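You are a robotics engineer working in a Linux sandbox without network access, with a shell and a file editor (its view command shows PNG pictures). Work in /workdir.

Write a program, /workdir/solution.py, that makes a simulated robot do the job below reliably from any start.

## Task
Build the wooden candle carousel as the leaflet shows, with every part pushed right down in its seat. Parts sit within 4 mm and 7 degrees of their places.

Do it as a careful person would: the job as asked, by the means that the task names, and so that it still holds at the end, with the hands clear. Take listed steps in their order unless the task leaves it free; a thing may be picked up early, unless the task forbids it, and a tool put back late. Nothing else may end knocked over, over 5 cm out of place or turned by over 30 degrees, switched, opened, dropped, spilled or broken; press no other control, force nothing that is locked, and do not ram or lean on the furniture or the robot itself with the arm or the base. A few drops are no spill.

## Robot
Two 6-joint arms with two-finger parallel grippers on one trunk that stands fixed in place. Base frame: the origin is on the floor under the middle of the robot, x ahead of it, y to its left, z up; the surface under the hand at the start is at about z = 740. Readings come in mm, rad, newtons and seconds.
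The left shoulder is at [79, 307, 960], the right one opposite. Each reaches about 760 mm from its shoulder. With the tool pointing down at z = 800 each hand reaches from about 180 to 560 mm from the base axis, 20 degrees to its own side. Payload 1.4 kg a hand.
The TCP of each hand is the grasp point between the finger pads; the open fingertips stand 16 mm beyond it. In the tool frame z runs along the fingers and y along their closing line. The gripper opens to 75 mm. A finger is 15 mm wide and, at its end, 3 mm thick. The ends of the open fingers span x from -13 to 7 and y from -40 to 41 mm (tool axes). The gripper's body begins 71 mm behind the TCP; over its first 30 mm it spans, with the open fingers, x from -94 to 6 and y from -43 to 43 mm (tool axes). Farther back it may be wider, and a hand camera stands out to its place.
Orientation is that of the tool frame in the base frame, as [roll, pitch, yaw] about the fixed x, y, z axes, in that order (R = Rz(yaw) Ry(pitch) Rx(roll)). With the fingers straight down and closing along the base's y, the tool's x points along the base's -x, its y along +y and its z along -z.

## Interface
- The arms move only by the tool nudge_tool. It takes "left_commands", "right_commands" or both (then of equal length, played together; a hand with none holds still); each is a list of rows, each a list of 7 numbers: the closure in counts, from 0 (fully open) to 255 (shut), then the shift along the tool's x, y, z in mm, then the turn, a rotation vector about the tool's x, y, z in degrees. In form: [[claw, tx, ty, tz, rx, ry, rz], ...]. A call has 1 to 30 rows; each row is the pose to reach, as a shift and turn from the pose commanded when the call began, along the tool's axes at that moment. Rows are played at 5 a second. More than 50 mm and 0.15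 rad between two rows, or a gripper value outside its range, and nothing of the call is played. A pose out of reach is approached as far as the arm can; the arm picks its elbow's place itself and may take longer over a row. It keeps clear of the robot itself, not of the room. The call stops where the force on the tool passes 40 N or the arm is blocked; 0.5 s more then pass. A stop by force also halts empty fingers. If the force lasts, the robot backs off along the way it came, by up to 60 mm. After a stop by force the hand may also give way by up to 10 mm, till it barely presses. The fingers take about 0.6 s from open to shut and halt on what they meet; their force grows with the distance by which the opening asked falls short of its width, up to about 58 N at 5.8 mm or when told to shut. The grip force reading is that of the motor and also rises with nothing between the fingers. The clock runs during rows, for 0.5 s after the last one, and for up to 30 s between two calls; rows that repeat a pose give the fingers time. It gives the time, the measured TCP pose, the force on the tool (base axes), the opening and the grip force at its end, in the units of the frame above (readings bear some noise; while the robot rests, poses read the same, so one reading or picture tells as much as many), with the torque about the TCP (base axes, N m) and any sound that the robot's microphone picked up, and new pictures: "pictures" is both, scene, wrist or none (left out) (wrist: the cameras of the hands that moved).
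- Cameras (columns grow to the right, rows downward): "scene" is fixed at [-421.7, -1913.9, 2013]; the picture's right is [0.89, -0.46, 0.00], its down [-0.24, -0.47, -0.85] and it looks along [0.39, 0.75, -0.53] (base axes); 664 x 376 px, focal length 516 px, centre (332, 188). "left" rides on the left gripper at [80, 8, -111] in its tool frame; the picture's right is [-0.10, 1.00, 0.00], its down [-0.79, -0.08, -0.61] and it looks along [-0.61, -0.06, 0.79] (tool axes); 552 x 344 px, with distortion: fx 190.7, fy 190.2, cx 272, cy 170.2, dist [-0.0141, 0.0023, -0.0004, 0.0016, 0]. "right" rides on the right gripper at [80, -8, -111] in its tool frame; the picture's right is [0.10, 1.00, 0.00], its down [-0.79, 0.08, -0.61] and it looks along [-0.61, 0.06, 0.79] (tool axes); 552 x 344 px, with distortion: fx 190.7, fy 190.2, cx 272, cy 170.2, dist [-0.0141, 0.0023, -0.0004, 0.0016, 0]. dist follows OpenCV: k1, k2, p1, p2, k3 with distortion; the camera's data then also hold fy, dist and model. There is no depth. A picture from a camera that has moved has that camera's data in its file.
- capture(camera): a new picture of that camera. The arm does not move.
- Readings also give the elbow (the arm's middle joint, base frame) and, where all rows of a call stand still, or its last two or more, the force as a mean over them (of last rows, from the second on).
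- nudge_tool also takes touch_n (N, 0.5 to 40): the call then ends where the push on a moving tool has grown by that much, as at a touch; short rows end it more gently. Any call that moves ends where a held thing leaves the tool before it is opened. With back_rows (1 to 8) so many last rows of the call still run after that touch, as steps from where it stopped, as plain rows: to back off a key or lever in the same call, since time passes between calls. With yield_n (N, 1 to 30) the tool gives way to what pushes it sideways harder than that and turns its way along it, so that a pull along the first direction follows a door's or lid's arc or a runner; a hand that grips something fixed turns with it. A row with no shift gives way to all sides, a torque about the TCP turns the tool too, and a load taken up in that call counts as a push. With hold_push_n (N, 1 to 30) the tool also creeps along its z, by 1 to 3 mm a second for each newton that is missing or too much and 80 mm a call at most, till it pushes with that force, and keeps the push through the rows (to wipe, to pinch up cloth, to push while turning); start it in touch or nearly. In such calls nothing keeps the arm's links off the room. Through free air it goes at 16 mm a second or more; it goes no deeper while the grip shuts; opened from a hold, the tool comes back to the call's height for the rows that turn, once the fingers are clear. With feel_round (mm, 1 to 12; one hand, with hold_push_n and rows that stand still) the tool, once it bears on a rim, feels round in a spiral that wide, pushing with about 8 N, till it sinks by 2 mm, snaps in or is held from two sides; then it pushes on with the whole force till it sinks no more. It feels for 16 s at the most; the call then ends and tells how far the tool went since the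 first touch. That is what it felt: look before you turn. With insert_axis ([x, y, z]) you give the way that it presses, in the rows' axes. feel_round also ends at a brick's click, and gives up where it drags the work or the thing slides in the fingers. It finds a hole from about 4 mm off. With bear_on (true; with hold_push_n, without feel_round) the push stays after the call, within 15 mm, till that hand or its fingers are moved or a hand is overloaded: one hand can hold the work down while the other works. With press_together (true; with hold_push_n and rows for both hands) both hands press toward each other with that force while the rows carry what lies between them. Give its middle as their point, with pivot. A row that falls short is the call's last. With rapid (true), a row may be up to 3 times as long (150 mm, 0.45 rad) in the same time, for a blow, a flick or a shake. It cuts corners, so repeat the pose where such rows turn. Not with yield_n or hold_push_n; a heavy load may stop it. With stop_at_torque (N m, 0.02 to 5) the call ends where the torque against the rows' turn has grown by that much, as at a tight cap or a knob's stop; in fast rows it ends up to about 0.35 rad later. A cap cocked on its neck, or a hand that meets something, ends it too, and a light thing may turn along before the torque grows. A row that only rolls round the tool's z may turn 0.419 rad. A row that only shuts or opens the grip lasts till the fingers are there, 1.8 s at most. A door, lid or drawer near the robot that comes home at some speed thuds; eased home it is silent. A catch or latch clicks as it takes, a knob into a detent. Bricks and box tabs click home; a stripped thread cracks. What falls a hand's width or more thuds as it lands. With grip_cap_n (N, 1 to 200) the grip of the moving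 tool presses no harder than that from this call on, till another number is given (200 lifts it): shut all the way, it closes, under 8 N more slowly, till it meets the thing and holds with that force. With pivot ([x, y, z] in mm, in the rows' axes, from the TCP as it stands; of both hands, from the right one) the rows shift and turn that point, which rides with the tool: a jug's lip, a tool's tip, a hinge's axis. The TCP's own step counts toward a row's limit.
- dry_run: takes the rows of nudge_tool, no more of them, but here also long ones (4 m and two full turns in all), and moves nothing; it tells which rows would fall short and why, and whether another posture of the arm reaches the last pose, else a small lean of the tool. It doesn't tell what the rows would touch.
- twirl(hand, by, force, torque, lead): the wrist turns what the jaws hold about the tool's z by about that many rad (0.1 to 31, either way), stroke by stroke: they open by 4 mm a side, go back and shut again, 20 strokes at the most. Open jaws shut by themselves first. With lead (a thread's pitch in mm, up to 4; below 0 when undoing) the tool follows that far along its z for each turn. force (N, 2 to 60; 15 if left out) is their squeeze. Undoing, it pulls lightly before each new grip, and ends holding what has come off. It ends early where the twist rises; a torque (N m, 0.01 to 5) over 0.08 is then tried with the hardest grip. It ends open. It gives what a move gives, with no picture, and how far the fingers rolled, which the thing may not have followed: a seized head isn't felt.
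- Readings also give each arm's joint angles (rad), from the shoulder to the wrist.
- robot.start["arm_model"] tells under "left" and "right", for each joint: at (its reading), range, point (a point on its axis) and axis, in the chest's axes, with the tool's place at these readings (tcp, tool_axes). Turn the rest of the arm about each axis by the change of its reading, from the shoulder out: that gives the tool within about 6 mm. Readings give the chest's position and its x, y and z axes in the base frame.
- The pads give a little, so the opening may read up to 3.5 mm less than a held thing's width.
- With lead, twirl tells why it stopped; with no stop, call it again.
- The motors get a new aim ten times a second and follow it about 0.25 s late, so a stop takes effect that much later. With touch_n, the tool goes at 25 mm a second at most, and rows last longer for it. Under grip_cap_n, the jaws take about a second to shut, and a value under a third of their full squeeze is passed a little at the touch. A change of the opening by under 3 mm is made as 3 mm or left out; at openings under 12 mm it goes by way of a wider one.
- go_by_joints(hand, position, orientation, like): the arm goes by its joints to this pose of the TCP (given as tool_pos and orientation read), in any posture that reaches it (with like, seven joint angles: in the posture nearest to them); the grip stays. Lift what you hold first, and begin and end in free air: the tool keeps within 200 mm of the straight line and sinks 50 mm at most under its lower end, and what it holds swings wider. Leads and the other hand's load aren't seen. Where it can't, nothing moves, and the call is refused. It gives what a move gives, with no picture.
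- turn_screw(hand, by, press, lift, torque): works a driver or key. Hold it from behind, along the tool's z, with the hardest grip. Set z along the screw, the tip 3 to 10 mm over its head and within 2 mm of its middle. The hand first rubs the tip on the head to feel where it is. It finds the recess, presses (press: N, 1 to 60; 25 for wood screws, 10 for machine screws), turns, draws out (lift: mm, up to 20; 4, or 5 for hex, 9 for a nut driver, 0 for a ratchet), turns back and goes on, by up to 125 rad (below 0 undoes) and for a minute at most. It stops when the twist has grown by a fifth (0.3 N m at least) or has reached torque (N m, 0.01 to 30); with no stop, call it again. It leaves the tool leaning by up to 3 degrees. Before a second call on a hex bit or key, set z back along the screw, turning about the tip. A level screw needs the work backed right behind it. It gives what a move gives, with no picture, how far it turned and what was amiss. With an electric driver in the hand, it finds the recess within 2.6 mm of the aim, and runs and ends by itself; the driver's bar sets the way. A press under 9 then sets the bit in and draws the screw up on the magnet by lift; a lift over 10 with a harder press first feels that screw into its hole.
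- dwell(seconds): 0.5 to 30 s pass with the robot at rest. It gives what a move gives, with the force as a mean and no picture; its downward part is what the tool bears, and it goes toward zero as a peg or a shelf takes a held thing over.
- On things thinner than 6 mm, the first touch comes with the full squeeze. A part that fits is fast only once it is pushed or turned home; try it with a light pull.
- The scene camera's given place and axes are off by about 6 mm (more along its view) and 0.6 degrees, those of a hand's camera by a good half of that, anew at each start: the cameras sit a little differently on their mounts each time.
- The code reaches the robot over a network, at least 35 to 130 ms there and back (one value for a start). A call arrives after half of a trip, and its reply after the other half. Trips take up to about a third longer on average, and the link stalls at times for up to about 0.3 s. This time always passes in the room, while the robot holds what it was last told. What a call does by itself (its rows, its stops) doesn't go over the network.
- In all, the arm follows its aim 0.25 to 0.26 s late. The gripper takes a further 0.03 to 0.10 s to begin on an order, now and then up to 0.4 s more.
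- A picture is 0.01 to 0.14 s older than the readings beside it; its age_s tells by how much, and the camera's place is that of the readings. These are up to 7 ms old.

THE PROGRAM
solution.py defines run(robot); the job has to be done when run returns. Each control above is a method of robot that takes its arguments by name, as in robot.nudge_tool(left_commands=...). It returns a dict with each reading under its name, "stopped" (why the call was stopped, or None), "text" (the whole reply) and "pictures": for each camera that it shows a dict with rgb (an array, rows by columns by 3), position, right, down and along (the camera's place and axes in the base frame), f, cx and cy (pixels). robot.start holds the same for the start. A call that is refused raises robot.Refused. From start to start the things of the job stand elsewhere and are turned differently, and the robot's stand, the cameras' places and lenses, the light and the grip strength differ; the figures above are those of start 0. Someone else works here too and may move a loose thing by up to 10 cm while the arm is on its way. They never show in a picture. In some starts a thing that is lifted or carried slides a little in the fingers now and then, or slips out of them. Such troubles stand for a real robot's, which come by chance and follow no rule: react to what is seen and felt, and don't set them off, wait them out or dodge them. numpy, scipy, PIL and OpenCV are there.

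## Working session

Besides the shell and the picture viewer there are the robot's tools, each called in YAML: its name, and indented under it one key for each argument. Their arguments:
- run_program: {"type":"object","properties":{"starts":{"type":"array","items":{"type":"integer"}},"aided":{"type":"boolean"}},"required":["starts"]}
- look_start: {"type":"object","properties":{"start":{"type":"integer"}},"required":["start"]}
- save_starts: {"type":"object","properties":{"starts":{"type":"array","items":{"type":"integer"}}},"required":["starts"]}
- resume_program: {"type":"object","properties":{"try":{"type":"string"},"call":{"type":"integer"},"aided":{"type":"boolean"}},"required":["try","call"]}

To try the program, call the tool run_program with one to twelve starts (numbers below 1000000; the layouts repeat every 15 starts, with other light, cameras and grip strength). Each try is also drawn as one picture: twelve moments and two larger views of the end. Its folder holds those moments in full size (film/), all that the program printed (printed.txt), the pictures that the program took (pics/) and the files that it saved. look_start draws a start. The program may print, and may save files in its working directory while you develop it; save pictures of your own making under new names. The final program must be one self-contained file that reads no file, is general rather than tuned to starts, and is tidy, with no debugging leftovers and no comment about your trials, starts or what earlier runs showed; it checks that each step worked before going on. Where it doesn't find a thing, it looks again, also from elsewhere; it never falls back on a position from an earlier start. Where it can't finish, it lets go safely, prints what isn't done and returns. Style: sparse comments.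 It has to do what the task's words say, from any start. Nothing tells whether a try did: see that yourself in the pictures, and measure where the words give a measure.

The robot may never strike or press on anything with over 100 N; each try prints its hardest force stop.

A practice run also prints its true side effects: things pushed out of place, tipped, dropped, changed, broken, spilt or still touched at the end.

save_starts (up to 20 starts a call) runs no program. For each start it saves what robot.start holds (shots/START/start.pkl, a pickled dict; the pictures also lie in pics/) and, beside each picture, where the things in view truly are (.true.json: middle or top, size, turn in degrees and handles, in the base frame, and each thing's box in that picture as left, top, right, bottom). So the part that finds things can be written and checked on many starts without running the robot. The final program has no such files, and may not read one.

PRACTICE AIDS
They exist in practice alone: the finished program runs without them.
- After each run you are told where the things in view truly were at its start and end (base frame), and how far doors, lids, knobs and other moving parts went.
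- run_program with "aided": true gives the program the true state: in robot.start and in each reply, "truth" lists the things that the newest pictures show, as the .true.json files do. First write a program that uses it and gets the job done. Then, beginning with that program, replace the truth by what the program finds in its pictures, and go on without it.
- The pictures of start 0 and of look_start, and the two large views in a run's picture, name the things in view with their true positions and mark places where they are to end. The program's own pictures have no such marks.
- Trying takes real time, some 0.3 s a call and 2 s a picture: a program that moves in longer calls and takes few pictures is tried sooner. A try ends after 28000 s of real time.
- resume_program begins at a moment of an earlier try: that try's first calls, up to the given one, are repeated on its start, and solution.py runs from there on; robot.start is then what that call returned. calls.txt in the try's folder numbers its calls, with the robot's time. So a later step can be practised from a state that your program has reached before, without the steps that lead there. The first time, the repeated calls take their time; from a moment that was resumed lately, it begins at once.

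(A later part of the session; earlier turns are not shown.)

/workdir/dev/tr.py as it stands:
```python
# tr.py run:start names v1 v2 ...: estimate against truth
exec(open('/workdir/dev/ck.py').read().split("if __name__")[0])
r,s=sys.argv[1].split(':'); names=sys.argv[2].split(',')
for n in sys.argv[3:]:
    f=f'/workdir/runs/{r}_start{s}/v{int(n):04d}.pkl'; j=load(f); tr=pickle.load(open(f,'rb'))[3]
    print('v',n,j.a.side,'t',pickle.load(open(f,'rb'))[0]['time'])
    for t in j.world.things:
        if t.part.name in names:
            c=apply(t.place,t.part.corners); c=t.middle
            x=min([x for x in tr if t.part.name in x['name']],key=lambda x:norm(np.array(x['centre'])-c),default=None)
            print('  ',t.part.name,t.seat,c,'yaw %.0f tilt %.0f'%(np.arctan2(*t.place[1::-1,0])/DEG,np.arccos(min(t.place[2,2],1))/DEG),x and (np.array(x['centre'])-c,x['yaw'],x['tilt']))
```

```bash
cd /workdir && cat src/70_handle.py src/15_parts.py
```

```text
# ---------------------------------------------------------------- handling

GRIP = {TREE: 30, VANE: 50}
SHUT_TIPS = np.array([(x, y, 16) for x in (-4, 5.5) for y in (-2, 2)])


class Handler(Watcher):
    """Takes things, sets them down and turns them."""

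    def approach(self, arm, T, point, focus=None, opening=None):
        """Goes near T, and looks whether all is still as it was."""
        self.travel(arm, self.vantage(arm, T, arm.opening if opening is None else opening))
        if opening is not None and abs(opening - arm.opening) > 1:
            arm.grip(opening)
        self.check(arm, point, focus)

    def grasp(self, plan, thing, force, rise=0):
        """Closes the fingers on the thing."""
        arm, planned, opening = plan.arm, thing.place, opening_for(plan.width)
        #D note("grasp", thing.part.name, show(plan, thing))
        for near in (False, True):
            if near:
                self.travel(arm, thing.place @ plan.grasp @ BACK)
                self.check(arm, thing.middle, thing)
            else:
                self.approach(arm, planned @ plan.grasp @ BACK, thing.middle, thing, opening)
            T = thing.place @ plan.grasp
            if (norm(offset(thing.place, planned) * [1, 1, 1, 50, 50, 50]) > 15
                    or crowding(Room(self.world, arm, [thing]), T[None], np.array([opening - 1]), rise, 2)[0] == np.inf):
                raise Trouble("the grasp doesn't suit")
        for depth, step in ((-7, 12), (0, 3)):
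            arm.move(arm.line(T @ pose([0, 0, depth]), step))
            arm.home_in(ORIGIN, apply(T, [0, 0, depth]), 0, 0.7)
        #D note("  at grasp", offset(inv(thing.place) @ arm.place, plan.grasp) * [1, 1, 1, 57, 57, 57])
        arm.grip(0, force, 6)
        #D note("  width", arm.opening, "of", round(plan.width, 1))
        if arm.opening < 0.5 * plan.width - 1.5 or arm.opening > plan.width + 7:
            self.let_go(arm, opening)
            if thing.holder is None:
                self.study(thing)
            else:
                self.world.loosen(thing, *sway(thing))
            raise Trouble("the fingers missed")

    def let_go(self, arm, opening):
        arm.relax()
        arm.grip(opening, None, 2)
        arm.move(arm.line(arm.place @ BACK, 10))

    def take(self, plan, thing, rise=RISE):
        """Takes the thing, lifts it and sees how it lies in the hand."""
        arm, world = plan.arm, self.world
        self.grasp(plan, thing, GRIP.get(thing.part, 43), rise)
        lifted = shifted(thing.place @ plan.grasp, UP * rise)
        world.hand_over(thing, arm)
        thing.seat, thing.width = None, arm.opening
        as_it_lay = shifted(thing.local, -EY * apply(thing.local, plan.grasp[:3, 3])[1])
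        thing.local = squared(thing.part, as_it_lay, arm.opening)
        askew = norm(offset(thing.local, as_it_lay)[3:])
        world.loosen(thing, [1, 0.3, 1, 0.04, 0.04, 0.04] + askew * np.array([3, 0, 3, 0.1, 0.3, 0.1]), plan.grasp[:3, 3])
        if rise:
            arm.move(arm.line(lifted, 10))
        views = [arm.view()]
        if askew > 0.1:
            self.track(views, thing, *sway(thing), [thing.local, as_it_lay])
        score = self.see(views, [thing]).get(thing, 1)
        #D note("  in hand", offset(inv(thing.local), plan.grasp) * [1, 1, 1, 57, 57, 57], arm.opening)
        if score < 0.25 or arm.opening < thing.width - 5:
            raise Trouble("the thing isn't in the hand as it should be")

    def goal_costs(self, arm, thing, goals, step=None, least=0.035):
        """What it costs to bring the thing, as it lies in the hand, to each of the goals."""
        cost = stretch(arm, goals @ inv(thing.local), least)
        k = np.nonzero(np.isfinite(cost))[0]
        cost[k] += arrival(Room(self.world, arm), step, goals[k], inv(thing.local), np.full(len(k), thing.width), 3)
        return cost

    def set_down(self, arm, thing, wish=None):
        """Sets the thing on a free spot of the table, if it can on the one that the plan wishes."""
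        let_go, lying, cost = free_spots(Room(self.world, arm), thing, inv(thing.local)[None], 2500)
        cost += norm((let_go - (wish.goal if wish else thing.place))[:, :2, 3]) / 80
        if wish:
            let_go, lying, cost = np.r_[[wish.goal], let_go], np.r_[[wish.lying], lying], np.r_[-4, cost]
        cost += self.goal_costs(arm, thing, let_go)
        if not np.isfinite(cost).any():
            raise Trouble("no place to set it down")
        let_go, lying = let_go[cost.argmin()], lying[cost.argmin()]
        #D note("set down", thing.part.name, let_go[:3, 3], round(cost.min(), 1))
        self.approach(arm, shifted(let_go, UP * 25) @ inv(thing.local), let_go[:3, 3])
        self.travel(arm, shifted(let_go, UP * 25) @ inv(thing.local))
        T = let_go @ inv(thing.local)
        T = shifted(T, UP * max(0, 1 - Room.fingertips(T[None], opening_for(thing.width))[0]))
        arm.move(arm.line(shifted(T, UP * 5), 8))
        arm.lower(ORIGIN, T[2, 3] - 0.5, 3)
        self.lay(thing, shifted(lying, (thing.place - let_go)[:3, 3] * [1, 1, 0]))
        self.let_go(arm, opening_for(thing.width))
        self.check(arm, thing.middle, thing)

    def spin(self, wheel, handle, angle):
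        """Turns the turntable or the hub, by as much of the angle as one swing allows."""
        grasps, riders = Grasps(handle.part), [t for t in self.world.things if t.rides_on(wheel)]
        for swing in np.clip(angle, -1.3, 1.3) * np.array([1, 0.6, 0.3]):
            best, stages = Plan(), handle.place @ turn(UP, swing * np.array([0.33, 0.67, 1]))
            for room, bare in zip(self.rooms([handle]), self.rooms([handle] + riders)):
                k, cost = grasps.at(room, handle.place, False, 0)
                steep = (grasps.poses[k, 2, 2] < -0.33) | (handle.part is SPINDLE)
                cost += np.where((abs(grasps.poses[k, 2, 1]) < 0.01) & (grasps.width[k] < 20) & steep, 0, np.inf)
                cost += stretch(room.arm, stages[:, None] @ grasps.poses[k], 0.05).max(0)
                some = cheapest(cost, 100)
                k, cost = k[some], cost[some]
                cost += np.max([crowding(bare, T @ grasps.poses[k], opening_for(grasps.width[k]), 0) for T in stages], 0)
                if len(k) and cost.min() < best.cost:
                    best = Plan(room.arm, grasps, k[cost.argmin()], stages[-1], 0, cost.min())
            if best.arm:
                break
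        else:
            raise Trouble("no way to turn it")
        arm, before = best.arm, wheel.local
        self.grasp(best, handle, 15)
        turns = turn(UP, np.linspace(0, swing, int(abs(swing) / 0.08) + 2)[1:])
        axis, start = pose(apply(handle.place, [0, 0, best.grasp[2, 3]])), arm.place
        try:
            arm.move(list(arm.solve(axis @ turns @ inv(axis) @ start, 2)[0]))
        except Stopped:
            arm.sync()
        wheel.local = before @ turn(UP, offset(arm.place, start)[5])
        self.let_go(arm, opening_for(best.width))
        self.world.loosen(wheel, [0, 0, 0, 0, 0, 0.1])
        self.see([arm.view()], self.world.all(BASE) + self.world.all(SPINDLE) + riders)
        #D note("  spun", round(swing / DEG), offset(wheel.local, before) * [1, 1, 1, 57, 57, 57])

    def strain(self, P):
        """How hard it is for each arm to work at these places."""
        return np.array([(np.maximum(norm(P[..., :2] - arm.points[0, :2]) - 430, 0) / 85) ** 2 for arm in self.arms])

    def draw_near(self, base):
        """Slides the bare base by its bearing to where both arms can work on it well."""
        rooms, start, n = self.rooms([base]), base.place[:3, 3], 4000
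        ends = np.c_[RANDOM.uniform(325, 520, n), RANDOM.uniform(-250, 250, n), np.full(n, start[2])]
        bends = start + (ends - start) * RANDOM.uniform(0, 1, (n, 1)) + RANDOM.normal(0, 40, (n, 3)) * [1, 1, 0]
        tracks = np.concatenate([np.linspace(0 * ends + start, bends, 12), np.linspace(bends, ends, 12)])
        gaps = cKDTree(floor_plan(rooms[0])).query(tracks)[0] - BASE.radius
        cost = self.strain(ends).sum(0) + penalty(gaps[-1], 12, 50) + norm(np.diff(tracks, axis=0)).sum(0) / 300
        cost += penalty(gaps.min(0) - min(gaps[0, 0], 12), -2, 0) + np.where(tracks[..., 0].min(0) < 300, np.inf, 0)
        k = cheapest(np.where(cost < self.strain(start).sum() - 0.3, cost, np.inf), 20, 0)
        plan = carry_plan(rooms, base, shifted(base.place, ends[k] - start), cost[k] * 3) if len(k) else Plan()
        #D note("base", show(plan, base), cost[k[:1]], self.strain(start))
        if not plan.arm:
            return
        arm, k = plan.arm, k[plan.index]
        self.grasp(plan, base, 45)
        self.world.hand_over(base, arm)
        base.width, grip = arm.opening, shifted(arm.place, -start)
        try:
            for corner in (start + UP * 8, bends[k] + UP * 8, ends[k] + UP * 8, ends[k]):
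                arm.move(arm.line(shifted(grip, corner), 10))
        finally:
            self.lay(base, pose([*base.place[:2, 3], start[2]]) @ turn(UP, np.arctan2(*base.place[1::-1, 0])))
            self.let_go(arm, opening_for(plan.width))
        self.check(arm, base.middle, base)

    def drag_plan(self, thing):
        """The best way to draw a low thing to a handier place with a fingertip: cost, arm, tool pose, tip and shift."""
        part, place, n = thing.part, thing.place, 3000
        P = apply(place, coarse(part, 2.5))

        def depth(points):
            return -part.distance(apply(inv(place), points))

        rim = np.array([EX, -EX, EY, -EY])
        P = P[(depth(P[:, None] + 3.5 * rim - 1.2 * UP).min(1) > 0) & (depth(P + 4 * UP) < -3.3) & (P[:, 2] < TABLE + 22)]
        best = np.inf, None
        if not len(P):
            return best
        P, rooms = P[RANDOM.integers(len(P), size=n)], self.rooms([thing])
        shifts = turn(UP, np.sort(RANDOM.uniform(0, 2 * np.pi, n)))[:, :3, 0] * RANDOM.uniform(30, 140, (n, 1))
        gaps = np.array([least_gap(part, shifted(place, shifts * t), floor_plan(rooms[0])) for t in np.linspace(0, 1, 7)])
        hardship = [self.strain(thing.middle + shifts * t).min(0) + (FAR - gaps[-t]) / 10 for t in (0, 1)]
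        cost = hardship[1] + abs(np.cross(P - thing.middle, unit(shifts))[:, 2]) / 15 + norm(shifts) / 100
        cost += 1.5 * (depth(P[:, None] + 7 * rim - 1.2 * UP) < 0).sum(1)
        tips_over = depth(P + 0.8 * (P[:, 2:] - TABLE) * unit(shifts) - 1.2 * UP) < 0
        cost[tips_over | (hardship[1] > hardship[0] - 0.5) | (gaps[1:].min(0) < np.minimum(gaps[0] - 1, 5))] = np.inf
        cost[(thing.middle + shifts)[:, 0] < 260] = np.inf
        for room, full in zip(rooms, self.rooms()):
            k = np.repeat(cheapest(cost, 300), 20)
            heading = np.arctan2(*(thing.middle - room.arm.points[0])[1::-1]) + RANDOM.normal(0, 0.4, len(k))
            T = aimed(heading, RANDOM.uniform(0.2, 1.05, len(k))) @ turn(UP, RANDOM.uniform(-2, 2, len(k)))
            tips = SHUT_TIPS[(T[:, 2, :3] @ SHUT_TIPS.T).argmin(1)]
            T = shifted(T @ pose(-tips), P[k])
            total = cost[k] + stretch(room.arm, T, 0.08) + stretch(room.arm, shifted(T, shifts[k]), 0.08)
            some = cheapest(total, 300)
            k, T, tips, total, shut = k[some], T[some], tips[some], total[some], np.zeros(len(some))
            total += tightness(full, shifted(T, UP * 8), shut, 0)
            total += np.max([crowding(room, shifted(T, shifts[k] * t), shut, 25) for t in (0, 0.33, 0.67, 1)], 0)
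            if len(k) and total.min() < best[0]:
                j = total.argmin()
                best = total[j], room.arm, T[j], tips[j], shifts[k[j]]
        return best

    def drag(self, thing, arm, T, tip, shift):
        planned, above = thing.place, pose(UP * 25)
        #D note("drag", thing.part.name, arm.side, thing.middle, shift, "tilt", np.arccos(-T[2, 2]) / DEG)
        self.approach(arm, above @ T, thing.middle, thing, 0)
        self.travel(arm, above @ T)
        self.check(arm, thing.middle, thing)
        if norm(thing.middle - apply(planned, thing.part.middle)) > 12:
            raise Trouble("the thing has moved")
        T = shifted(T, apply(thing.place @ inv(planned) @ T, tip) - apply(T, tip))
        arm.move(arm.line(shifted(T, UP * 5), 8))
        arm.home_in(tip, apply(T, tip), 4, 0.8)
        arm.feel_down(tip, apply(T, tip)[2] - np.array([0, 2, 4]))
        poses = shifted(T, np.r_[[ORIGIN] * 2, np.linspace(ORIGIN, shift, int(norm(shift) / 7) + 2), [shift]])
        forces = [-2 * UP, -4 * UP, -4 * UP] + [1.6 * unit(shift) - 4 * UP] * (len(poses) - 3)
        arm.follow(arm.solve(poses, 2)[0], (apply(poses, tip), forces))
        self.lay(thing, shifted(thing.place, (apply(arm.place, tip) - apply(T, tip)) * [1, 1, 0]))
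        arm.relax()
        arm.move(arm.line(above @ arm.place, 10))
        self.get_clear(arm)
        arm.grip(45)
        self.study(thing)

# ---------------------------------------------------------------- the kit

def slab(x, y, height, corner):
    cuts = (0, corner), (0.3 * corner, 0.3 * corner), (corner, 0)
    return Block([(sx * (x - a), sy * (y - b), z) for sx in (-1, 1) for sy in (-1, 1) for a, b in cuts for z in (0, height)])


def spokes(count, radius, z):
    return [turn(UP, 2 * np.pi * k / count) @ pose([radius, 0, z]) for k in range(count)]


class Part(Shape):
    """A shape of the kit. It looks the same in so many turns about z (0 for a round one)."""

    def __init__(self, name, turns, solids, holes=()):
        super().__init__(solids, holes)
        self.name, self.turns = name, turns


CUPS = [pose([x, y, 30.5]) for x in (-49.5, 49.5) for y in (-58, 58)]
PILLAR_HOLES, TREE_HOLES, VANE_HOLES = spokes(2, 78, 20), spokes(3, 34, 8.5), spokes(6, 21, 14.7)
BOARD_HOLES = [pose([48 * k - 120, -13, 24]) for k in range(6)]
BLADE = pose([0, 0, 7.35]) @ turn(EX, 30 * DEG)

BASE = Part("base", 2, [Round([(98, 0), (98, 20)]), Round([(8.9, 20), (8.9, 35.5)])]
            + [Round([(10, 20), (10, 30.5)], at=c[:2, 3]) for c in CUPS],
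            [round_hole([0, 0, 35.5], 4.2)] + [round_hole(h[:3, 3], 6) for h in PILLAR_HOLES]
            + [round_hole(c[:3, 3], 7.4) for c in CUPS])
SPINDLE = Part("spindle", 0, [Round([(3.9, 0), (3.9, 186), (2.7, 189)]), Round([(8.9, 34.7), (8.9, 38.8)])])
TURNTABLE = Part("turntable", 3, [Round([(50, 8.3), (50, 8.5)], WHITE), Round([(50, 0), (50, 8.3)]), Round([(11.9, 8.5), (11.9, 27)])],
                 [round_hole([0, 0, 27], 4.2)] + [round_hole(h[:3, 3], 3.4, WHITE) for h in TREE_HOLES])
TREE = Part("tree", 0, [Round([(3.15, 0), (3.15, 8)]), Round([(7.7, 8), (7.7, 13)]), Round([(13, 13), (8, 28.5)], GREEN),
                        Round([(10.6, 28.5), (5.4, 43.7)], GREEN), Round([(7.7, 43.7), (1, 62)], GREEN)])
PILLAR = Part("pillar", 0, [Round([(5.7, 0), (5.7, 14)]), Round([(8.9, 14), (8.9, 24), (7.1, 27)]),
                            Round([(7.1, 27), (8.8, 30), (7.1, 33.5)]), Round([(7.1, 33.5), (8.9, 43), (8.9, 101), (7, 112)]),
                            Round([(7, 112), (8.6, 115.5), (7, 118.5)]), Round([(7, 118.5), (8.8, 122), (8.8, 134.4)]),
                            Round([(4.9, 134.4), (4.9, 149), (3.6, 151)])])
CANDLE = Part("candle", 0, [Round([(6.85, 0), (6.85, 62), (2.5, 69)], RED)])
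CROSSBAR = Part("crossbar", 2, [slab(92, 12, 14, 8)],
                [round_hole([x, 0, 14], r) for x, r in ((-78, 5.3), (0, 4.75), (78, 5.3))])
HUB = Part("hub", 6, [Round([(29, 0), (29, 14.7)], RED), Round([(9, 14.7), (9, 23.7), (4.9, 28)]),
                      Round([(4.9, 28), (6.9, 33.4), (3.7, 39)])], [square_hole(h, 8, RED) for h in VANE_HOLES])
VANE = Part("vane", 1, [box((-3.75, 3.75), (-3.75, 3.75), (-14, 0)), box((-3.75, 45.7), (-4.73, 4.73), (0, 12.7)),
                        Block(apply(BLADE, [(x, s * w, z) for x, w in ((30, 8.1), (84.2, 20.2), (90.2, 13.2))
                                            for s in (-1, 1) for z in (-1.5, 1.5)]))])
BOARD = Part("board", 1, [slab(146, 31, 24, 3)], [square_hole(h, 8.5) for h in BOARD_HOLES])
RACK = Part("rack", 1, [slab(126, 52, 24, 3)], [round_hole([x, -30, 24], 3.5) for x in (-52, 0, 52)])
STORED = {SPINDLE: (RACK, [pose([0, y, 4]) for y in (-30, 30)]),
          PILLAR: (RACK, [pose([x, y, 10]) for x in (-52, 52) for y in (-30, 30)]),
          CANDLE: (RACK, [pose([x, y, 4]) for x in (-104, 104) for y in (-30, 30)]),
          VANE: (BOARD, [turn(UP, a) @ h @ pose(UP * 1.7) @ turn(UP, b * DEG)
                         for h in BOARD_HOLES for a in (0, np.pi) for b in (-90, 90)])}
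KIT = {BASE: 1, RACK: 1, BOARD: 1, SPINDLE: 1, PILLAR: 2, CANDLE: 4, TURNTABLE: 1, HUB: 1, TREE: 3, CROSSBAR: 1, VANE: 6}


def resting(part, up, above=0.0):
    """The part on the table, with this one of its directions upward."""
    up = unit(up)
    T = pose(R=rotation(unit(np.cross(up, UP) + 1e-9 * EX) * np.arccos(up[2]))) @ pose(-part.middle)
    return shifted(T, UP * (TABLE + above - apply(T, part.corners)[:, 2].min()))


ON_BLADE, ON_SIDE, ON_BACK = np.array([(-0.213, -0.489, 0.846), (0.139, -0.988, 0.069), (0, 0.27, -0.96)])
UPSIDE_DOWN = pose(UP * 13.7) @ turn(EX, np.pi)
LYING = {TREE: (1, 0, -0.14), CANDLE: EX, PILLAR: EX, SPINDLE: (1, 0, 0.035)}
TIPS = {VANE: np.array([0, 0, -14.0])}


class Step:
    """A step of the leaflet: the seats of a part in its holder, how far it travels into them, and the last push (N)."""

    def __init__(self, part, holder, seats, depth, push, guides):
        self.part, self.holder, self.seats, self.depth, self.push, self.guides = part, holder, seats, depth, push, guides
        count = {CROSSBAR: 2, VANE: 1}.get(part, 36)
        self.turns, self.lift = turn(UP, 2 * np.pi * np.arange(count) / count), depth + 16
        more = {TURNTABLE: [UP * 27], CROSSBAR: [(-78, 0, 16.6), (78, 0, 16.6)]}.get(part, [])
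        self.mouths = np.array([TIPS.get(part, ORIGIN) + UP * depth, *more])


def sunk(holes, depth):
    return [hole @ pose(-UP * depth) for hole in holes]


STEPS = [Step(SPINDLE, BASE, [pose(UP * 4.3)], 31.2, 7, [BASE]),
         Step(TURNTABLE, BASE, [pose(UP * 43.2)], 150, 4, [BASE, SPINDLE]),
         Step(TREE, TURNTABLE, sunk(TREE_HOLES, 8), 8, 6, [BASE, TURNTABLE, SPINDLE, TREE]),
         Step(PILLAR, BASE, sunk(PILLAR_HOLES, 14), 14, 8, [BASE]),
         Step(CANDLE, BASE, sunk(CUPS, 10.5), 10.5, 8, [BASE]),
         Step(CROSSBAR, BASE, [pose(UP * 140.4)], 53, 7, [BASE, SPINDLE, PILLAR]),
         Step(HUB, BASE, [pose(UP * 172)], 21.3, 5, [BASE, SPINDLE, CROSSBAR]),
         Step(VANE, HUB, VANE_HOLES, 14, 5, [BASE, HUB, VANE])]
STEP_OF = {step.part: step for step in STEPS}
PEGS = {SPINDLE: (0.15, 1.8, 3), TREE: (0.17, 1.4, 2), PILLAR: (0.15, 2, 3), CANDLE: (0.15, 2, 2.5)}  # lean, lead (mm), push (N)
WHEELS = TURNTABLE, HUB
BUILT = {s.part: (s.holder, [seat @ T for seat in s.seats for T in s.turns[:36 // s.part.turns if s.part in WHEELS else 1]]) for s in STEPS}
```

```bash
cd /workdir && cat src/35_fit.py && grep -n "def examine" -A22 src/62_find.py && grep -n "def leeway" -A8 src/62_find.py && grep -n "^FAR\|^RISE\|^BACK\|^SEATED" src/*.py && sed -n 1,22p src/00_head.py
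```

```text
# ---------------------------------------------------------------- fitting shapes to pictures

PROBES = np.arange(-5, 5.1, 0.5)
PICTURE_SPREAD = np.array([0.15, 0.15, 0.3])  # px: shift and swelling of one thing in one picture


class Outline:
    """The edges of a placed shape that a view shows, with the picture's edges near them."""

    def __init__(self, view, shape, T, others, spacing=2.5, only_holes=False):
        eye = apply(inv(T), view.eye)
        rows = shape.outline(eye)
        rows = rows[rows[:, 10] == 1] if only_holes else rows
        P = apply(T, rows[:, :3])
        uv = view.project(P)
        along, out = (view.project(P + 0.1 * rows[:, k:k + 3] @ T[:3, :3].T) - uv for k in (3, 6))
        normal = unit(along[:, ::-1] * [1, -1])
        normal *= np.where((normal * out).sum(1) < 0, -1, 1)[:, None]
        k = np.nonzero(view.inside(uv, 5))[0]
        k = k[~shape.hides(eye, rows[k, :3])]
        k = k[np.unique(np.floor(np.c_[uv[k] / spacing, normal[k] * 1.4 + 0.5]) @ [1, 1e3, 1e6, 1e7], return_index=True)[1]]
        k = k[~hides(others, view.eye, P[k], 0.7) & ~hides(view.hand_bodies(), view.eye, P[k], 1.2)]
        self.view, self.P, self.uv, self.normal = view, P[k], uv[k], normal[k]
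        self.colour, self.kind = rows[k, 9].astype(int), rows[k, 10].astype(int)

    def measure(self):
        """Finds, along each normal, where the picture's edges lie and how well they suit."""
        grid = self.uv[:, None] + PROBES[:, None] * self.normal[:, None]
        along = 0.7 * self.normal[:, None, ::-1] * [1, -1]
        image = self.view.rgb.astype(np.float32)
        profile = sum(sample(image, grid + s * along, cv2.INTER_CUBIC) for s in (-1, 0, 1)) / 3
        change = profile[:, 2:] - profile[:, :-2]
        steep = norm(change)
        before, here, after = steep[:, :-2], steep[:, 1:-1], steep[:, 2:]
        self.places = PROBES[2:-2] + 0.25 * (after - before) / np.maximum(2 * here - before - after, 1e-6)
        self.merit = ((here > before) & (here >= after)) * here ** 2 / (here ** 2 + (0.08 * profile[:, 2:-2].mean(2) + 5) ** 2)
        inner = sample(self.view.colours, grid[:, 2:-2] - 1.5 * self.normal[:, None]) / 255
        own = np.take_along_axis(inner, self.colour[:, None, None], 2)[..., 0]
        light = np.pad(profile.mean(2) + 10, ((0, 0), (1, 1)), "edge")
        pale = ramp(light[:, :-6] / light[:, 6:], 1.15, 1.4) * (1 - inner[..., RED]) * (1 - inner[..., GREEN])
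        own = np.maximum(own, 0.75 * pale * np.isin(self.colour, (WOOD, WHITE))[:, None])
        darker = change[:, 1:-1].sum(2) < 0
        kind = self.kind[:, None]
        self.merit *= (0.25 + 0.75 * own) * np.where(kind == 1, darker, np.where(kind == 2, 0.5, 1))

    def nearest(self, shift, scale):
        weight = self.merit * (1 + ((self.places - shift[:, None]) / scale) ** 2) ** -2
        best, each = weight.argmax(1), np.arange(len(weight))
        return self.places[each, best], weight[each, best]


def align(shapes, expected, guesses, views, others, spread, rounds=2):
    """Fits the shapes' places and the cameras to the edges, from the guesses on.

    spread is the covariance of the shapes' twists (6 each) and the cameras' (9 each). Gives the
    places, the normal equations of these unknowns and, for each shape and view, how many edge
    points were looked for and how many found.
    """
    n, places = len(spread), list(guesses)
    change = np.zeros(n)
    for turn_ in range(rounds):
        terms = []
        for (i, shape), (j, view) in itertools.product(enumerate(shapes), enumerate(views)):
            around = others + [body for k, body in enumerate(zip(shapes, places)) if k != i]
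            o = Outline(view, shape, places[i], around)
            if len(o.P) < 6:
                continue
            o.measure()
            g, by_camera = view.slopes(o.P, o.normal)
            J = np.c_[g, np.cross(o.P - places[i][:3, 3], g), by_camera, o.normal, o.kind != 2]
            change[6 * i:6 * i + 6] = offset(places[i], expected[i])
            columns = np.r_[6 * i + np.arange(6), 6 * len(shapes) + 9 * j + np.arange(9)]
            terms.append((i, j, o, J, columns, J[:, :6] @ change[6 * i:6 * i + 6], np.zeros(3)))
        for scale in (3, 2.2, 1.6, 1.2, 1, 0.9)[3 * bool(turn_):]:
            H, g, seen = np.zeros((n, n)), np.zeros(n), np.zeros((len(shapes), len(views), 2))
            for i, j, o, J, columns, made, blur in terms:
                place, weight = o.nearest(J @ np.r_[change[columns], blur] - made, scale)
                seen[i, j] = (o.kind < 2).sum(), weight[o.kind < 2].sum()
                weight = weight / 0.5 ** 2
                Hk, gk = J.T @ (J * weight[:, None]), J.T @ (weight * (place + made))
                loose = np.linalg.inv(Hk[15:, 15:] + np.diag(PICTURE_SPREAD ** -2))
                blur[:] = loose @ (gk[15:] - Hk[15:, :15] @ change[columns])
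                H[np.ix_(columns, columns)] += Hk[:15, :15] - Hk[:15, 15:] @ loose @ Hk[15:, :15]
                g[columns] += gk[:15] - Hk[:15, 15:] @ loose @ gk[15:]
            change = spread @ np.linalg.solve(np.eye(n) + H @ spread, g)
        places = [moved(T, change[6 * i:6 * i + 6]) for i, T in enumerate(expected)]
    return places, H, g, seen


def likeness(outlines, T, trials, blur):
    """How well the pictures suit each of the trial places, for outlines that were drawn at T."""
    total, count = np.zeros(len(trials)), 1e-3
    for o in outlines:
        uv = o.view.project(apply(trials @ inv(T), o.P))
        nx, ny = o.normal.T
        edge = sample(o.view.edge_map(blur), uv)
        edge = np.maximum(edge[..., 0] * (nx * nx - ny * ny) + edge[..., 1] * 2 * nx * ny, 0)
        inner = sample(o.view.colours, uv - 1.3 * o.normal) / 255
        own = np.take_along_axis(inner, o.colour[None, :, None], 2)[..., 0]
        total += ((edge * (0.4 + 0.6 * own) + 0.25 * (own - inner[..., BARE])) * (o.kind < 2)).sum(1)
        count += (o.kind < 2).sum()
    return total / count


def intrusion(part, places, solids):
    """How deep the part would lie in the table or in one of the solids."""
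    P = apply(places, coarse(part, 6)).astype(np.float32)
    depths = [-shape.gap(apply(inv(T), P)).min(-1) for shape, T in solids
              if norm(apply(T, shape.middle) - P.mean((0, 1))) < shape.radius + part.radius]
    return np.max(depths + [TABLE - apply(places, part.corners)[..., 2].min(-1)], 0)


def search(bodies, views, others, spread, blurs=(4, 2.5, 2.5, 1.5, 1.5, 0.8), solids=None):
    """Moves the bodies as one to where they suit the pictures best. spread is the covariance of the first one's twist."""
    origin = T = bodies[0][1]
    for blur in blurs:
        placed = [(shape, T @ inv(origin) @ at) for shape, at in bodies]
        outlines = [Outline(view, *body, others + placed[:k] + placed[k + 1:], 3 + 1.5 * np.sqrt(blur * body[0].radius / 30))
                    for view in views for k, body in enumerate(placed)]
        twists = RANDOM.multivariate_normal(np.zeros(6), spread, 300, check_valid="ignore")
        merit = likeness([o for o in outlines if len(o.P)], T, moved(T, twists), blur)
        if solids is not None:
            merit -= 0.02 * np.maximum(intrusion(bodies[0][0], moved(T, twists), solids) - 1.5, 0)
        best = twists[np.argsort(-merit)[:20]]
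        T, spread = moved(T, best[:6].mean(0)), 0.9 * np.cov(best.T) + 0.1 * spread
    return T


def agreement(seen):
    """The share of the edges that were found, for each shape."""
    return seen[..., 1].sum(-1) / (seen[..., 0].sum(-1) + 5)
134:def examine(part, T, views, others, sizes, wide=True):
135-    """The place near T that suits the views best, and how well it does."""
136-    views, spread = best_views(views, part, T, 5), twist_spread(part, T, sizes)
137-    if not views:
138-        return T, 0.0
139-    others = [(shape, at) for shape, at in others if norm(at[:3, 3] - T[:3, 3]) < shape.radius + 200]
140-    guess = search([(part, T)], views[:4], others, spread, (2.5, 1.5, 1.5, 0.8, 0.8), others) if wide else T
141-    cameras = np.diag(np.tile(np.r_[[0.3] * 3, [1.2e-3] * 3, 1e-3, 0.1, 0.1] ** 2, len(views)))
142-    (place,), _, _, seen = align([part], [T], [guess], views, others, block_diag(spread, cameras))
143-    return place, agreement(seen)[0] * EASE.get(part, 1)
144-
145-
146-def overlap(a, A, b, B):
147-    """The share of one part's surface that lies inside the other."""
148-    if norm(apply(A, a.middle) - apply(B, b.middle)) > a.radius + b.radius:
149-        return 0.0
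150-    return (b.gap(apply(inv(B) @ A, coarse(a, 4))) < (3 if a is b else -1.5)).mean()
151-
152-
153-def seat_at(part, T, holders):
154-    """Among the bodies, the one that has a seat for the part at T."""
155-    for store, seats in (STORED.get(part, (None, ())), BUILT.get(part, (None, ()))):
156-        for k, (shape, at) in enumerate(holders):
27:def leeway(part):
28-    return np.array([4, 4, 4, 0.22, 0.13, 0.07] if part is VANE else [3.5, 3.5, 0.5, 0.004, 0.004, 3.5 / part.radius])
29-
30-
31-def warps(view, low, size, levels):
32-    """For each level, the pixels that show the cells of a map, and how well."""
33-    axes = [a + (4 * np.arange(n // 4) + 1.5) * CELL for a, n in zip(low, size)]
34-    for level in levels:
35-        P = np.stack(np.meshgrid(*axes, TABLE + level, indexing="ij"), -1)[:, :, 0]
src/05_shape.py:6:FAR = 30.0
src/50_grasps.py:4:BACK = pose([0, 0, -35])
src/50_grasps.py:5:RISE = 32
src/62_find.py:7:SEATED = np.array([1.2, 1.2, 0.8, 0.015, 0.015, 0.03])
"""Builds the candle carousel: spindle, turntable, trees, pillars, candles, crossbar, hub, vanes."""
import collections
import contextlib
import copy
import functools
import itertools

import cv2
import numpy as np
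from scipy import ndimage
from scipy.linalg import block_diag
from scipy.spatial import ConvexHull, cKDTree
from scipy.spatial.transform import Rotation

UP = np.array([0.0, 0.0, 1.0])
EX, EY = np.eye(3)[:2]
ORIGIN = np.zeros(3)
DEG = np.pi / 180
TABLE = 740.0
SIDES = ("left", "right")
RANDOM = np.random.default_rng(0)
```

```bash
cd /workdir && export OMP_NUM_THREADS=1 OPENBLAS_NUM_THREADS=1 && python3 /tmp/kn.py 038 2>&1 | tail -8; cat dev/ck.py | head -40; cat dev/limits
```

```text
/038_start21 [('spindle', 1815.9, 2070.0, (9, -1)), ('tree', 1815.9, 2070.0, (11, 6)), ('pillar', 815.0, 1453.0, (5, 1)), ('pillar', 1815.9, 2070.0, (13, 9))]
/038_start22 []
/038_start23 []
/038_start24 []
/038_start25 []
/038_start26 []
/038_start27 []
/038_start28 []
# load(ckfile) -> Job with restored state and no robot
import sys,os,pickle; sys.path.insert(0,'/workdir/dev'); from build import source
open('/tmp/dev_src.py','w').write(source(True)); exec(compile(source(True),'/tmp/dev_src.py','exec')); RESUME=None; LOGNAME='/dev/stdout'
exec(compile(open('/workdir/dev/trace.py').read(),'/workdir/dev/trace.py','exec'))
class Fake:
    class Refused(Exception): pass
def load(f):
    global JOB
    Fake.start=pickle.load(open(os.path.dirname(f)+'/start.pkl','rb')); JOB=Job(Fake()); D=pickle.load(open(f,'rb')); v=None
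    if isinstance(D,tuple):
        D,side,pic=D[:3]
        if D['clutter'] is None: D['clutter']=pickle.load(open(os.path.dirname(f)+'/ck001.pkl','rb'))['clutter']; D['P']=D['P'].astype(float)
    restore(JOB,D)
    if os.path.basename(f)[0]=='v':
        a=JOB.arms[SIDES.index(side)]; pic['rgb']=cv2.imdecode(pic['rgb'],1); JOB.v=View(pic,a,a.q,a.play,a.opening); JOB.a=a
    return JOB
def topmap(job,s=1.0):
    w=job.world; im=np.zeros((int(620*s),int(1400*s),3),np.uint8)+40; px=lambda P:(np.c_[700-P[:,1],800-P[:,0]]*s).round().astype(np.int32)
    for P in w.clutter[np.argsort(w.clutter[:,2])]: cv2.circle(im,tuple(px(P[None])[0]),1,tuple(map(int,cv2.applyColorMap(np.uint8([[min(P[2]-740,255)]]),cv2.COLORMAP_JET)[0,0])),-1)
    for t in w.things:
        for h in t.part.hulls: cv2.polylines(im,[cv2.convexHull(px(apply(t.place,h)))],True,(255,255,255) if t.seat is None else (0,255,0),1)
    return im
if __name__=='__main__' and len(sys.argv)>1 and sys.argv[0].endswith('ck.py'):
    ims=[topmap(load(f),.6) for f in sys.argv[1:]]; ims+=[ims[0]*0]*(len(ims)%2)
    cv2.imwrite('/workdir/v/a.png',np.vstack([np.hstack(ims[i:i+2]) for i in range(0,len(ims),2)]))
dict(trouble=12,sim=2700,real=4800)
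```

```bash
cd /workdir && export OMP_NUM_THREADS=1 OPENBLAS_NUM_THREADS=1 && grep -n "see#" runs/038_start21/log.txt | awk '{ if ($1+0>0) print }' | grep pillar | sed -n 1,200p | cut -c1-200 | awk 'NR%2==0' | sed -n 15,60p; grep -n "def twist_spread" -A8 src/62_find.py; grep -n "def best_views" -A10 src/62_find.py; grep -n "def seat_at" -A14 src/62_find.py
```

```text
127:def twist_spread(part, T, sizes):
128-    """The covariance of the twist of a part that may shift and turn so much about its middle, along its level axes."""
129-    axes = turn(UP, np.arctan2(T[1, 0], T[0, 0]))[:3, :3]
130-    A = carried(-T[:3, :3] @ part.middle) @ np.kron(np.eye(2), axes) * sizes
131-    return A @ A.T
132-
133-
134-def examine(part, T, views, others, sizes, wide=True):
135-    """The place near T that suits the views best, and how well it does."""
122:def best_views(views, part, T, count):
123-    sight = np.array([view.sight(apply(T, part.corners[::len(part.corners) // 12 + 1])).mean() for view in views])
124-    return [views[k] for k in np.argsort(-sight)[:count] if sight[k] > 0.25 * sight.max()]
125-
126-
127-def twist_spread(part, T, sizes):
128-    """The covariance of the twist of a part that may shift and turn so much about its middle, along its level axes."""
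129-    axes = turn(UP, np.arctan2(T[1, 0], T[0, 0]))[:3, :3]
130-    A = carried(-T[:3, :3] @ part.middle) @ np.kron(np.eye(2), axes) * sizes
131-    return A @ A.T
132-
153:def seat_at(part, T, holders):
154-    """Among the bodies, the one that has a seat for the part at T."""
155-    for store, seats in (STORED.get(part, (None, ())), BUILT.get(part, (None, ()))):
156-        for k, (shape, at) in enumerate(holders):
157-            if shape is store and T[2, 2] > 0.99 and any(norm((at @ seat - T)[:3, 3]) < 4 for seat in seats):
158-                return k
159-
160-
161-def misfit(part, T, others):
162-    """By how much more than is usual the part lies in the table or in the air."""
163-    P = apply(T, coarse(part, 2.5))
164-    low = P[:, 2].min() - TABLE
165-    if low > 3:
166-        low = max(min([low] + [shape.gap(apply(inv(at), P)).min() for shape, at in others]), 0)
167-    return max(abs(low) - 3, 0)
```

```bash
cd /workdir && grep "see#" runs/038_start21/log.txt | grep -i "pil" | sed -n 20,90p | cut -c1-190 | awk 'NR%2==0'; cat /tmp/th.py
```

```text
 646.0     see#67 v126 base 0.64 pill* 0.52 spin 0.55 pill 0.56 turn 0.62 tree 0.86 tree 0.83 tree 0.82
 662.5     see#69 v129,130 base 0.64 pill* 0.60
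 672.9     see#71 v133,134 base 0.56 pill* 0.61
 693.9     see#73 v137 rack 0.75 base 0.58 spin 0.73 pill 0.61 cand 0.69
 709.1     see#76 v140 rack 0.73 base 0.56 cand* 0.59 spin 0.74 pill 0.53 pill 0.63 turn 0.61 cand 0.69 tree 0.73 tree 0.78 tree 0.63
 784.3     see#84 v154 rack 0.56 base 0.55 spin 0.78 pill 0.52 cand 0.66 cand 0.61
 871.7     see#93 v168 base 0.69 vane 0.73 cand* 0.66 spin 0.56 pill 0.59 pill 0.67 turn 0.75 tree 0.57 tree 0.80
1066.2     see#118 v205 base 0.51 vane 0.51 cand* 0.70 spin 0.78 pill 0.52 pill 0.55 turn 0.58 cand 0.50 tree 0.71 tree 0.85 tree 0.73
1133.1     see#128 v220,221 base 0.66 cros* 0.85 spin 0.65 pill 0.61 pill 0.51
1150.6     see#130 v224,225 base 0.67 cros* 0.74 spin 0.64 pill 0.52 pill 0.57
1178.2     see#132 v228,229 base 0.52 cros* 0.67 spin 0.58 pill 0.46 pill 0.60
1192.6     see#134 v232,233 base 0.63 cros* 0.69 spin 0.59 pill 0.50 pill 0.58
1209.2     see#136 v236,237 base 0.55 cros* 0.65 spin 0.58 pill 0.48 pill 0.61
1235.0     see#138 v240,241 base 0.63 cros* 0.63 spin 0.61 pill 0.45 pill 0.59
1251.5     see#140 v244,245 base 0.59 cros* 0.65 spin 0.61 pill 0.45 pill 0.61
1269.6     see#142 v248,249 base 0.57 cros* 0.68 spin 0.68 pill 0.51 pill 0.66
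1291.9     see#144 v252,253 base 0.58 cros* 0.67 spin 0.63 pill 0.52 pill 0.59
1318.9     see#146 v256,257 base 0.56 cros* 0.63 spin 0.60 pill 0.54 pill 0.61
1345.7     see#148 v260,261 base 0.59 cros* 0.65 spin 0.60 pill 0.52 pill 0.64
1372.4     see#150 v264,265 base 0.60 cros* 0.61 spin 0.64 pill 0.50 pill 0.66
1399.1     see#152 v268,269 base 0.62 cros* 0.60 spin 0.62 pill 0.55 pill 0.62
1426.0     see#154 v272,273 base 0.64 cros* 0.65 spin 0.62 pill 0.53 pill 0.61
1453.0     see#156 v276,277 base 0.64 cros* 0.65 spin 0.63 pill 0.56 pill 0.65
1475.8     see#158 v280,281 base 0.63 cros* 0.73 spin 0.61 pill 0.64 pill 0.61
1502.9     see#160 v284,285 base 0.60 cros* 0.68 spin 0.66 pill 0.65 pill 0.62
1523.9     see#163 v288,289 base 0.73 cros* 0.76 spin 0.72 pill 0.58 pill 0.53
1546.2     see#165 v292,293 base 0.65 cros* 0.76 spin 0.73 pill 0.54 pill 0.56
1565.8     see#167 v296,297 base 0.63 cros* 0.73 spin 0.75 pill 0.52 pill 0.61
1578.8     see#169 v300,301 base 0.63 cros* 0.72 spin 0.68 pill 0.56 pill 0.58
1589.6     see#171 v304,305 base 0.60 cros* 0.75 spin 0.69 pill 0.53 pill 0.64
1601.4     see#173 v308,309 base 0.64 cros* 0.73 spin 0.69 pill 0.53 pill 0.63
1627.8     see#175 v312,313 base 0.63 cros* 0.71 spin 0.60 pill 0.49 pill 0.61
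1643.9     see#177 v316,317 base 0.61 cros* 0.71 spin 0.56 pill 0.60 pill 0.63
1662.3     see#179 v320,321 base 0.64 cros* 0.68 spin 0.66 pill 0.57 pill 0.68
1679.3     see#181 v324,325 base 0.65 cros* 0.70 spin 0.59 pill 0.56 pill 0.63
import sys,pickle,glob,numpy as np
# truth history: th.py run:start name v0 v1
exec(open('/workdir/dev/ck.py').read().split("if __name__")[0])
r,s=sys.argv[1].split(':'); last=None
for n in range(int(sys.argv[3]),int(sys.argv[4])):
    try: d=pickle.load(open(f'/workdir/runs/{r}_start{s}/v{n:04d}.pkl','rb'))
    except Exception as e: continue
    cur=[(x['centre'],x['yaw'],x['tilt']) for x in d[3] if sys.argv[2] in x['name']]
    if cur!=last: print(n,d[0]['time'],cur)
    last=cur
```

```bash
cd /workdir && export OMP_NUM_THREADS=1 OPENBLAS_NUM_THREADS=1 && python3 /tmp/th.py 038:21 pillar 150 330 | cut -c1-200 | head -40; python3 dev/tr.py 038:21 pillar,base 168 205 221 241 261 285 301 | cut -c1-220
```

```text
150 756.1 [([469.0, -23.0, 821.0], -92.0, 0), ([475.0, 133.0, 821.0], -110.0, 0)]
156 815.0 [([469.0, -23.0, 821.0], -92.0, 0), ([463.0, 123.0, 827.0], -103.0, 12)]
159 835.7 [([469.0, -23.0, 821.0], -92.0, 0), ([464.0, 123.0, 827.0], -103.0, 12)]
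175 908.7 [([469.0, -23.0, 821.0], -92.0, 0), ([464.0, 123.0, 827.0], -103.0, 11)]
196 1030.0 [([469.0, -23.0, 821.0], -92.0, 0), ([465.0, 123.0, 827.0], -103.0, 11)]
200 1037.9 [([469.0, -23.0, 821.0], -92.0, 0), ([465.0, 124.0, 827.0], -103.0, 11)]
204 1061.8 [([469.0, -23.0, 821.0], -92.0, 0), ([465.0, 123.0, 827.0], -103.0, 11)]
211 1089.6 [([469.0, -23.0, 821.0], -92.0, 0), ([465.0, 123.0, 826.0], -103.0, 11)]
212 1093.0 [([469.0, -23.0, 821.0], -92.0, 0), ([465.0, 124.0, 826.0], -103.0, 11)]
226 1162.7 [([469.0, -23.0, 821.0], -92.0, 0), ([465.0, 124.0, 826.0], -103.0, 10)]
232 1192.6 [([470.0, -22.0, 822.0], -92.0, 2), ([466.0, 124.0, 826.0], -103.0, 10)]
234 1200.0 [([469.0, -23.0, 821.0], -92.0, 0), ([466.0, 124.0, 826.0], -103.0, 10)]
240 1235.0 [([469.0, -23.0, 821.0], -92.0, 0), ([466.0, 125.0, 826.0], -103.0, 9)]
242 1247.3 [([468.0, -24.0, 822.0], -92.0, 1), ([466.0, 125.0, 826.0], -103.0, 9)]
244 1251.5 [([469.0, -23.0, 821.0], -92.0, 0), ([466.0, 125.0, 826.0], -103.0, 9)]
246 1261.8 [([469.0, -23.0, 821.0], -92.0, 0), ([467.0, 125.0, 826.0], -103.0, 9)]
248 1269.6 [([468.0, -23.0, 822.0], -92.0, 0), ([466.0, 125.0, 825.0], -103.0, 9)]
250 1280.8 [([468.0, -27.0, 822.0], -93.0, 3), ([466.0, 125.0, 825.0], -103.0, 9)]
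254 1304.7 [([469.0, -24.0, 822.0], -93.0, 0), ([467.0, 125.0, 825.0], -103.0, 8)]
256 1318.9 [([471.0, -22.0, 822.0], -93.0, 2), ([467.0, 126.0, 825.0], -103.0, 8)]
258 1331.5 [([469.0, -24.0, 821.0], -90.0, 0), ([468.0, 126.0, 825.0], -103.0, 8)]
260 1345.7 [([469.0, -23.0, 822.0], -90.0, 1), ([468.0, 126.0, 825.0], -103.0, 8)]
262 1358.2 [([469.0, -23.0, 821.0], -90.0, 0), ([468.0, 126.0, 824.0], -103.0, 7)]
264 1372.4 [([471.0, -22.0, 822.0], -89.0, 2), ([469.0, 126.0, 824.0], -103.0, 7)]
266 1385.0 [([469.0, -23.0, 822.0], -90.0, 0), ([469.0, 127.0, 823.0], -103.0, 7)]
268 1399.1 [([470.0, -20.0, 822.0], -90.0, 3), ([469.0, 127.0, 823.0], -103.0, 6)]
270 1411.7 [([469.0, -22.0, 822.0], -90.0, 1), ([469.0, 127.0, 823.0], -103.0, 6)]
272 1426.0 [([471.0, -21.0, 822.0], -89.0, 3), ([469.0, 127.0, 823.0], -103.0, 6)]
274 1438.7 [([469.0, -23.0, 822.0], -89.0, 1), ([469.0, 127.0, 822.0], -103.0, 6)]
276 1453.0 [([470.0, -21.0, 822.0], -89.0, 3), ([470.0, 128.0, 822.0], -103.0, 5)]
278 1465.6 [([469.0, -23.0, 822.0], -91.0, 1), ([471.0, 129.0, 822.0], -103.0, 4)]
279 1465.6 [([469.0, -23.0, 822.0], -91.0, 1), ([471.0, 129.0, 822.0], -103.0, 3)]
280 1475.8 [([470.0, -21.0, 822.0], -91.0, 2), ([474.0, 132.0, 821.0], -103.0, 0)]
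282 1487.3 [([471.0, -20.0, 822.0], -91.0, 4), ([474.0, 132.0, 821.0], -103.0, 0)]
284 1502.9 [([470.0, -19.0, 822.0], -92.0, 4), ([474.0, 132.0, 821.0], -103.0, 0)]
286 1508.6 [([470.0, -23.0, 822.0], -92.0, 1), ([474.0, 132.0, 821.0], -103.0, 0)]
287 1517.7 [([469.0, -23.0, 821.0], -92.0, 0), ([474.0, 132.0, 821.0], -103.0, 0)]
300 1578.8 [([470.0, -23.0, 822.0], -92.0, 1), ([474.0, 132.0, 821.0], -103.0, 0)]
302 1583.8 [([469.0, -23.0, 822.0], -93.0, 1), ([474.0, 132.0, 821.0], -103.0, 0)]
304 1589.6 [([469.0, -22.0, 822.0], -93.0, 2), ([474.0, 132.0, 821.0], -103.0, 0)]
v 168 right t 871.7
   base None [485.2  37.3 757.4] yaw 86 tilt 0 (array([-13.2,  17.7,   0.6]), -92.0, 0)
   pillar 0 [491.8 115.3 821.6] yaw -114 tilt 0 (array([-27.8,   7.7,   5.4]), -103.0, 12)
   pillar 1 [480.4 -40.4 821.8] yaw -94 tilt 0 (array([-11.4,  17.4,  -0.8]), -92.0, 0)
v 205 left t 1066.2
   base None [484.8  37.7 757. ] yaw 86 tilt 0 (array([-12.8,  17.3,   1. ]), -92.0, 0)
   pillar 0 [490.6 108.7 820.8] yaw -77 tilt 5 (array([-25.6,  14.3,   6.2]), -103.0, 11)
   pillar 1 [479.2 -39.8 821.3] yaw -95 tilt 0 (array([-10.2,  16.8,  -0.3]), -92.0, 0)
v 221 right t 1133.1
   base None [485.9  37.4 756.9] yaw 85 tilt 0 (array([-13.9,  17.6,   1.1]), -92.0, 0)
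   pillar 0 [492.3 106.5 820.4] yaw -78 tilt 6 (array([-27.3,  17.5,   5.6]), -103.0, 11)
   pillar 1 [480.2 -40.2 820.7] yaw -95 tilt 0 (array([-11.2,  17.2,   0.3]), -92.0, 0)
v 241 right t 1235.0
   base None [485.7  37.5 757.2] yaw 86 tilt 1 (array([-13.7,  16.5,   0.8]), -92.0, 0)
   pillar 0 [491.9 109.5 820.3] yaw -76 tilt 4 (array([-25.9,  15.5,   5.7]), -103.0, 9)
   pillar 1 [480.3 -39.6 821.2] yaw -97 tilt 0 (array([-11.3,  16.6,  -0.2]), -92.0, 0)
v 261 right t 1345.7
   base None [485.2  36.8 757.6] yaw 86 tilt 1 (array([-13.2,  17.2,   0.4]), -92.0, 0)
   pillar 0 [490.7 109.3 820.5] yaw -75 tilt 3 (array([-22.7,  16.7,   4.5]), -103.0, 8)
   pillar 1 [480.  -40.8 821.3] yaw -100 tilt 0 (array([-11. ,  17.8,   0.7]), -90.0, 1)
v 285 right t 1502.9
   base None [486.   37.9 757.3] yaw 85 tilt 0 (array([-14. ,  16.1,   0.7]), -92.0, 0)
   pillar 0 [494.7 115.1 819. ] yaw -76 tilt 2 (array([-20.7,  16.9,   2. ]), -103.0, 0)
   pillar 1 [481.9 -36.4 821.7] yaw -170 tilt 2 (array([-11.9,  17.4,   0.3]), -92.0, 4)
v 301 right t 1578.8
   base None [485.8  37.7 757.3] yaw 85 tilt 0 (array([-13.8,  16.3,   0.7]), -92.0, 0)
   pillar 0 [494.5 114.8 818.9] yaw -76 tilt 2 (array([-20.5,  17.2,   2.1]), -103.0, 0)
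   pillar 1 [480.1 -39.6 821.8] yaw -168 tilt 0 (array([-10.1,  16.6,   0.2]), -92.0, 1)
```

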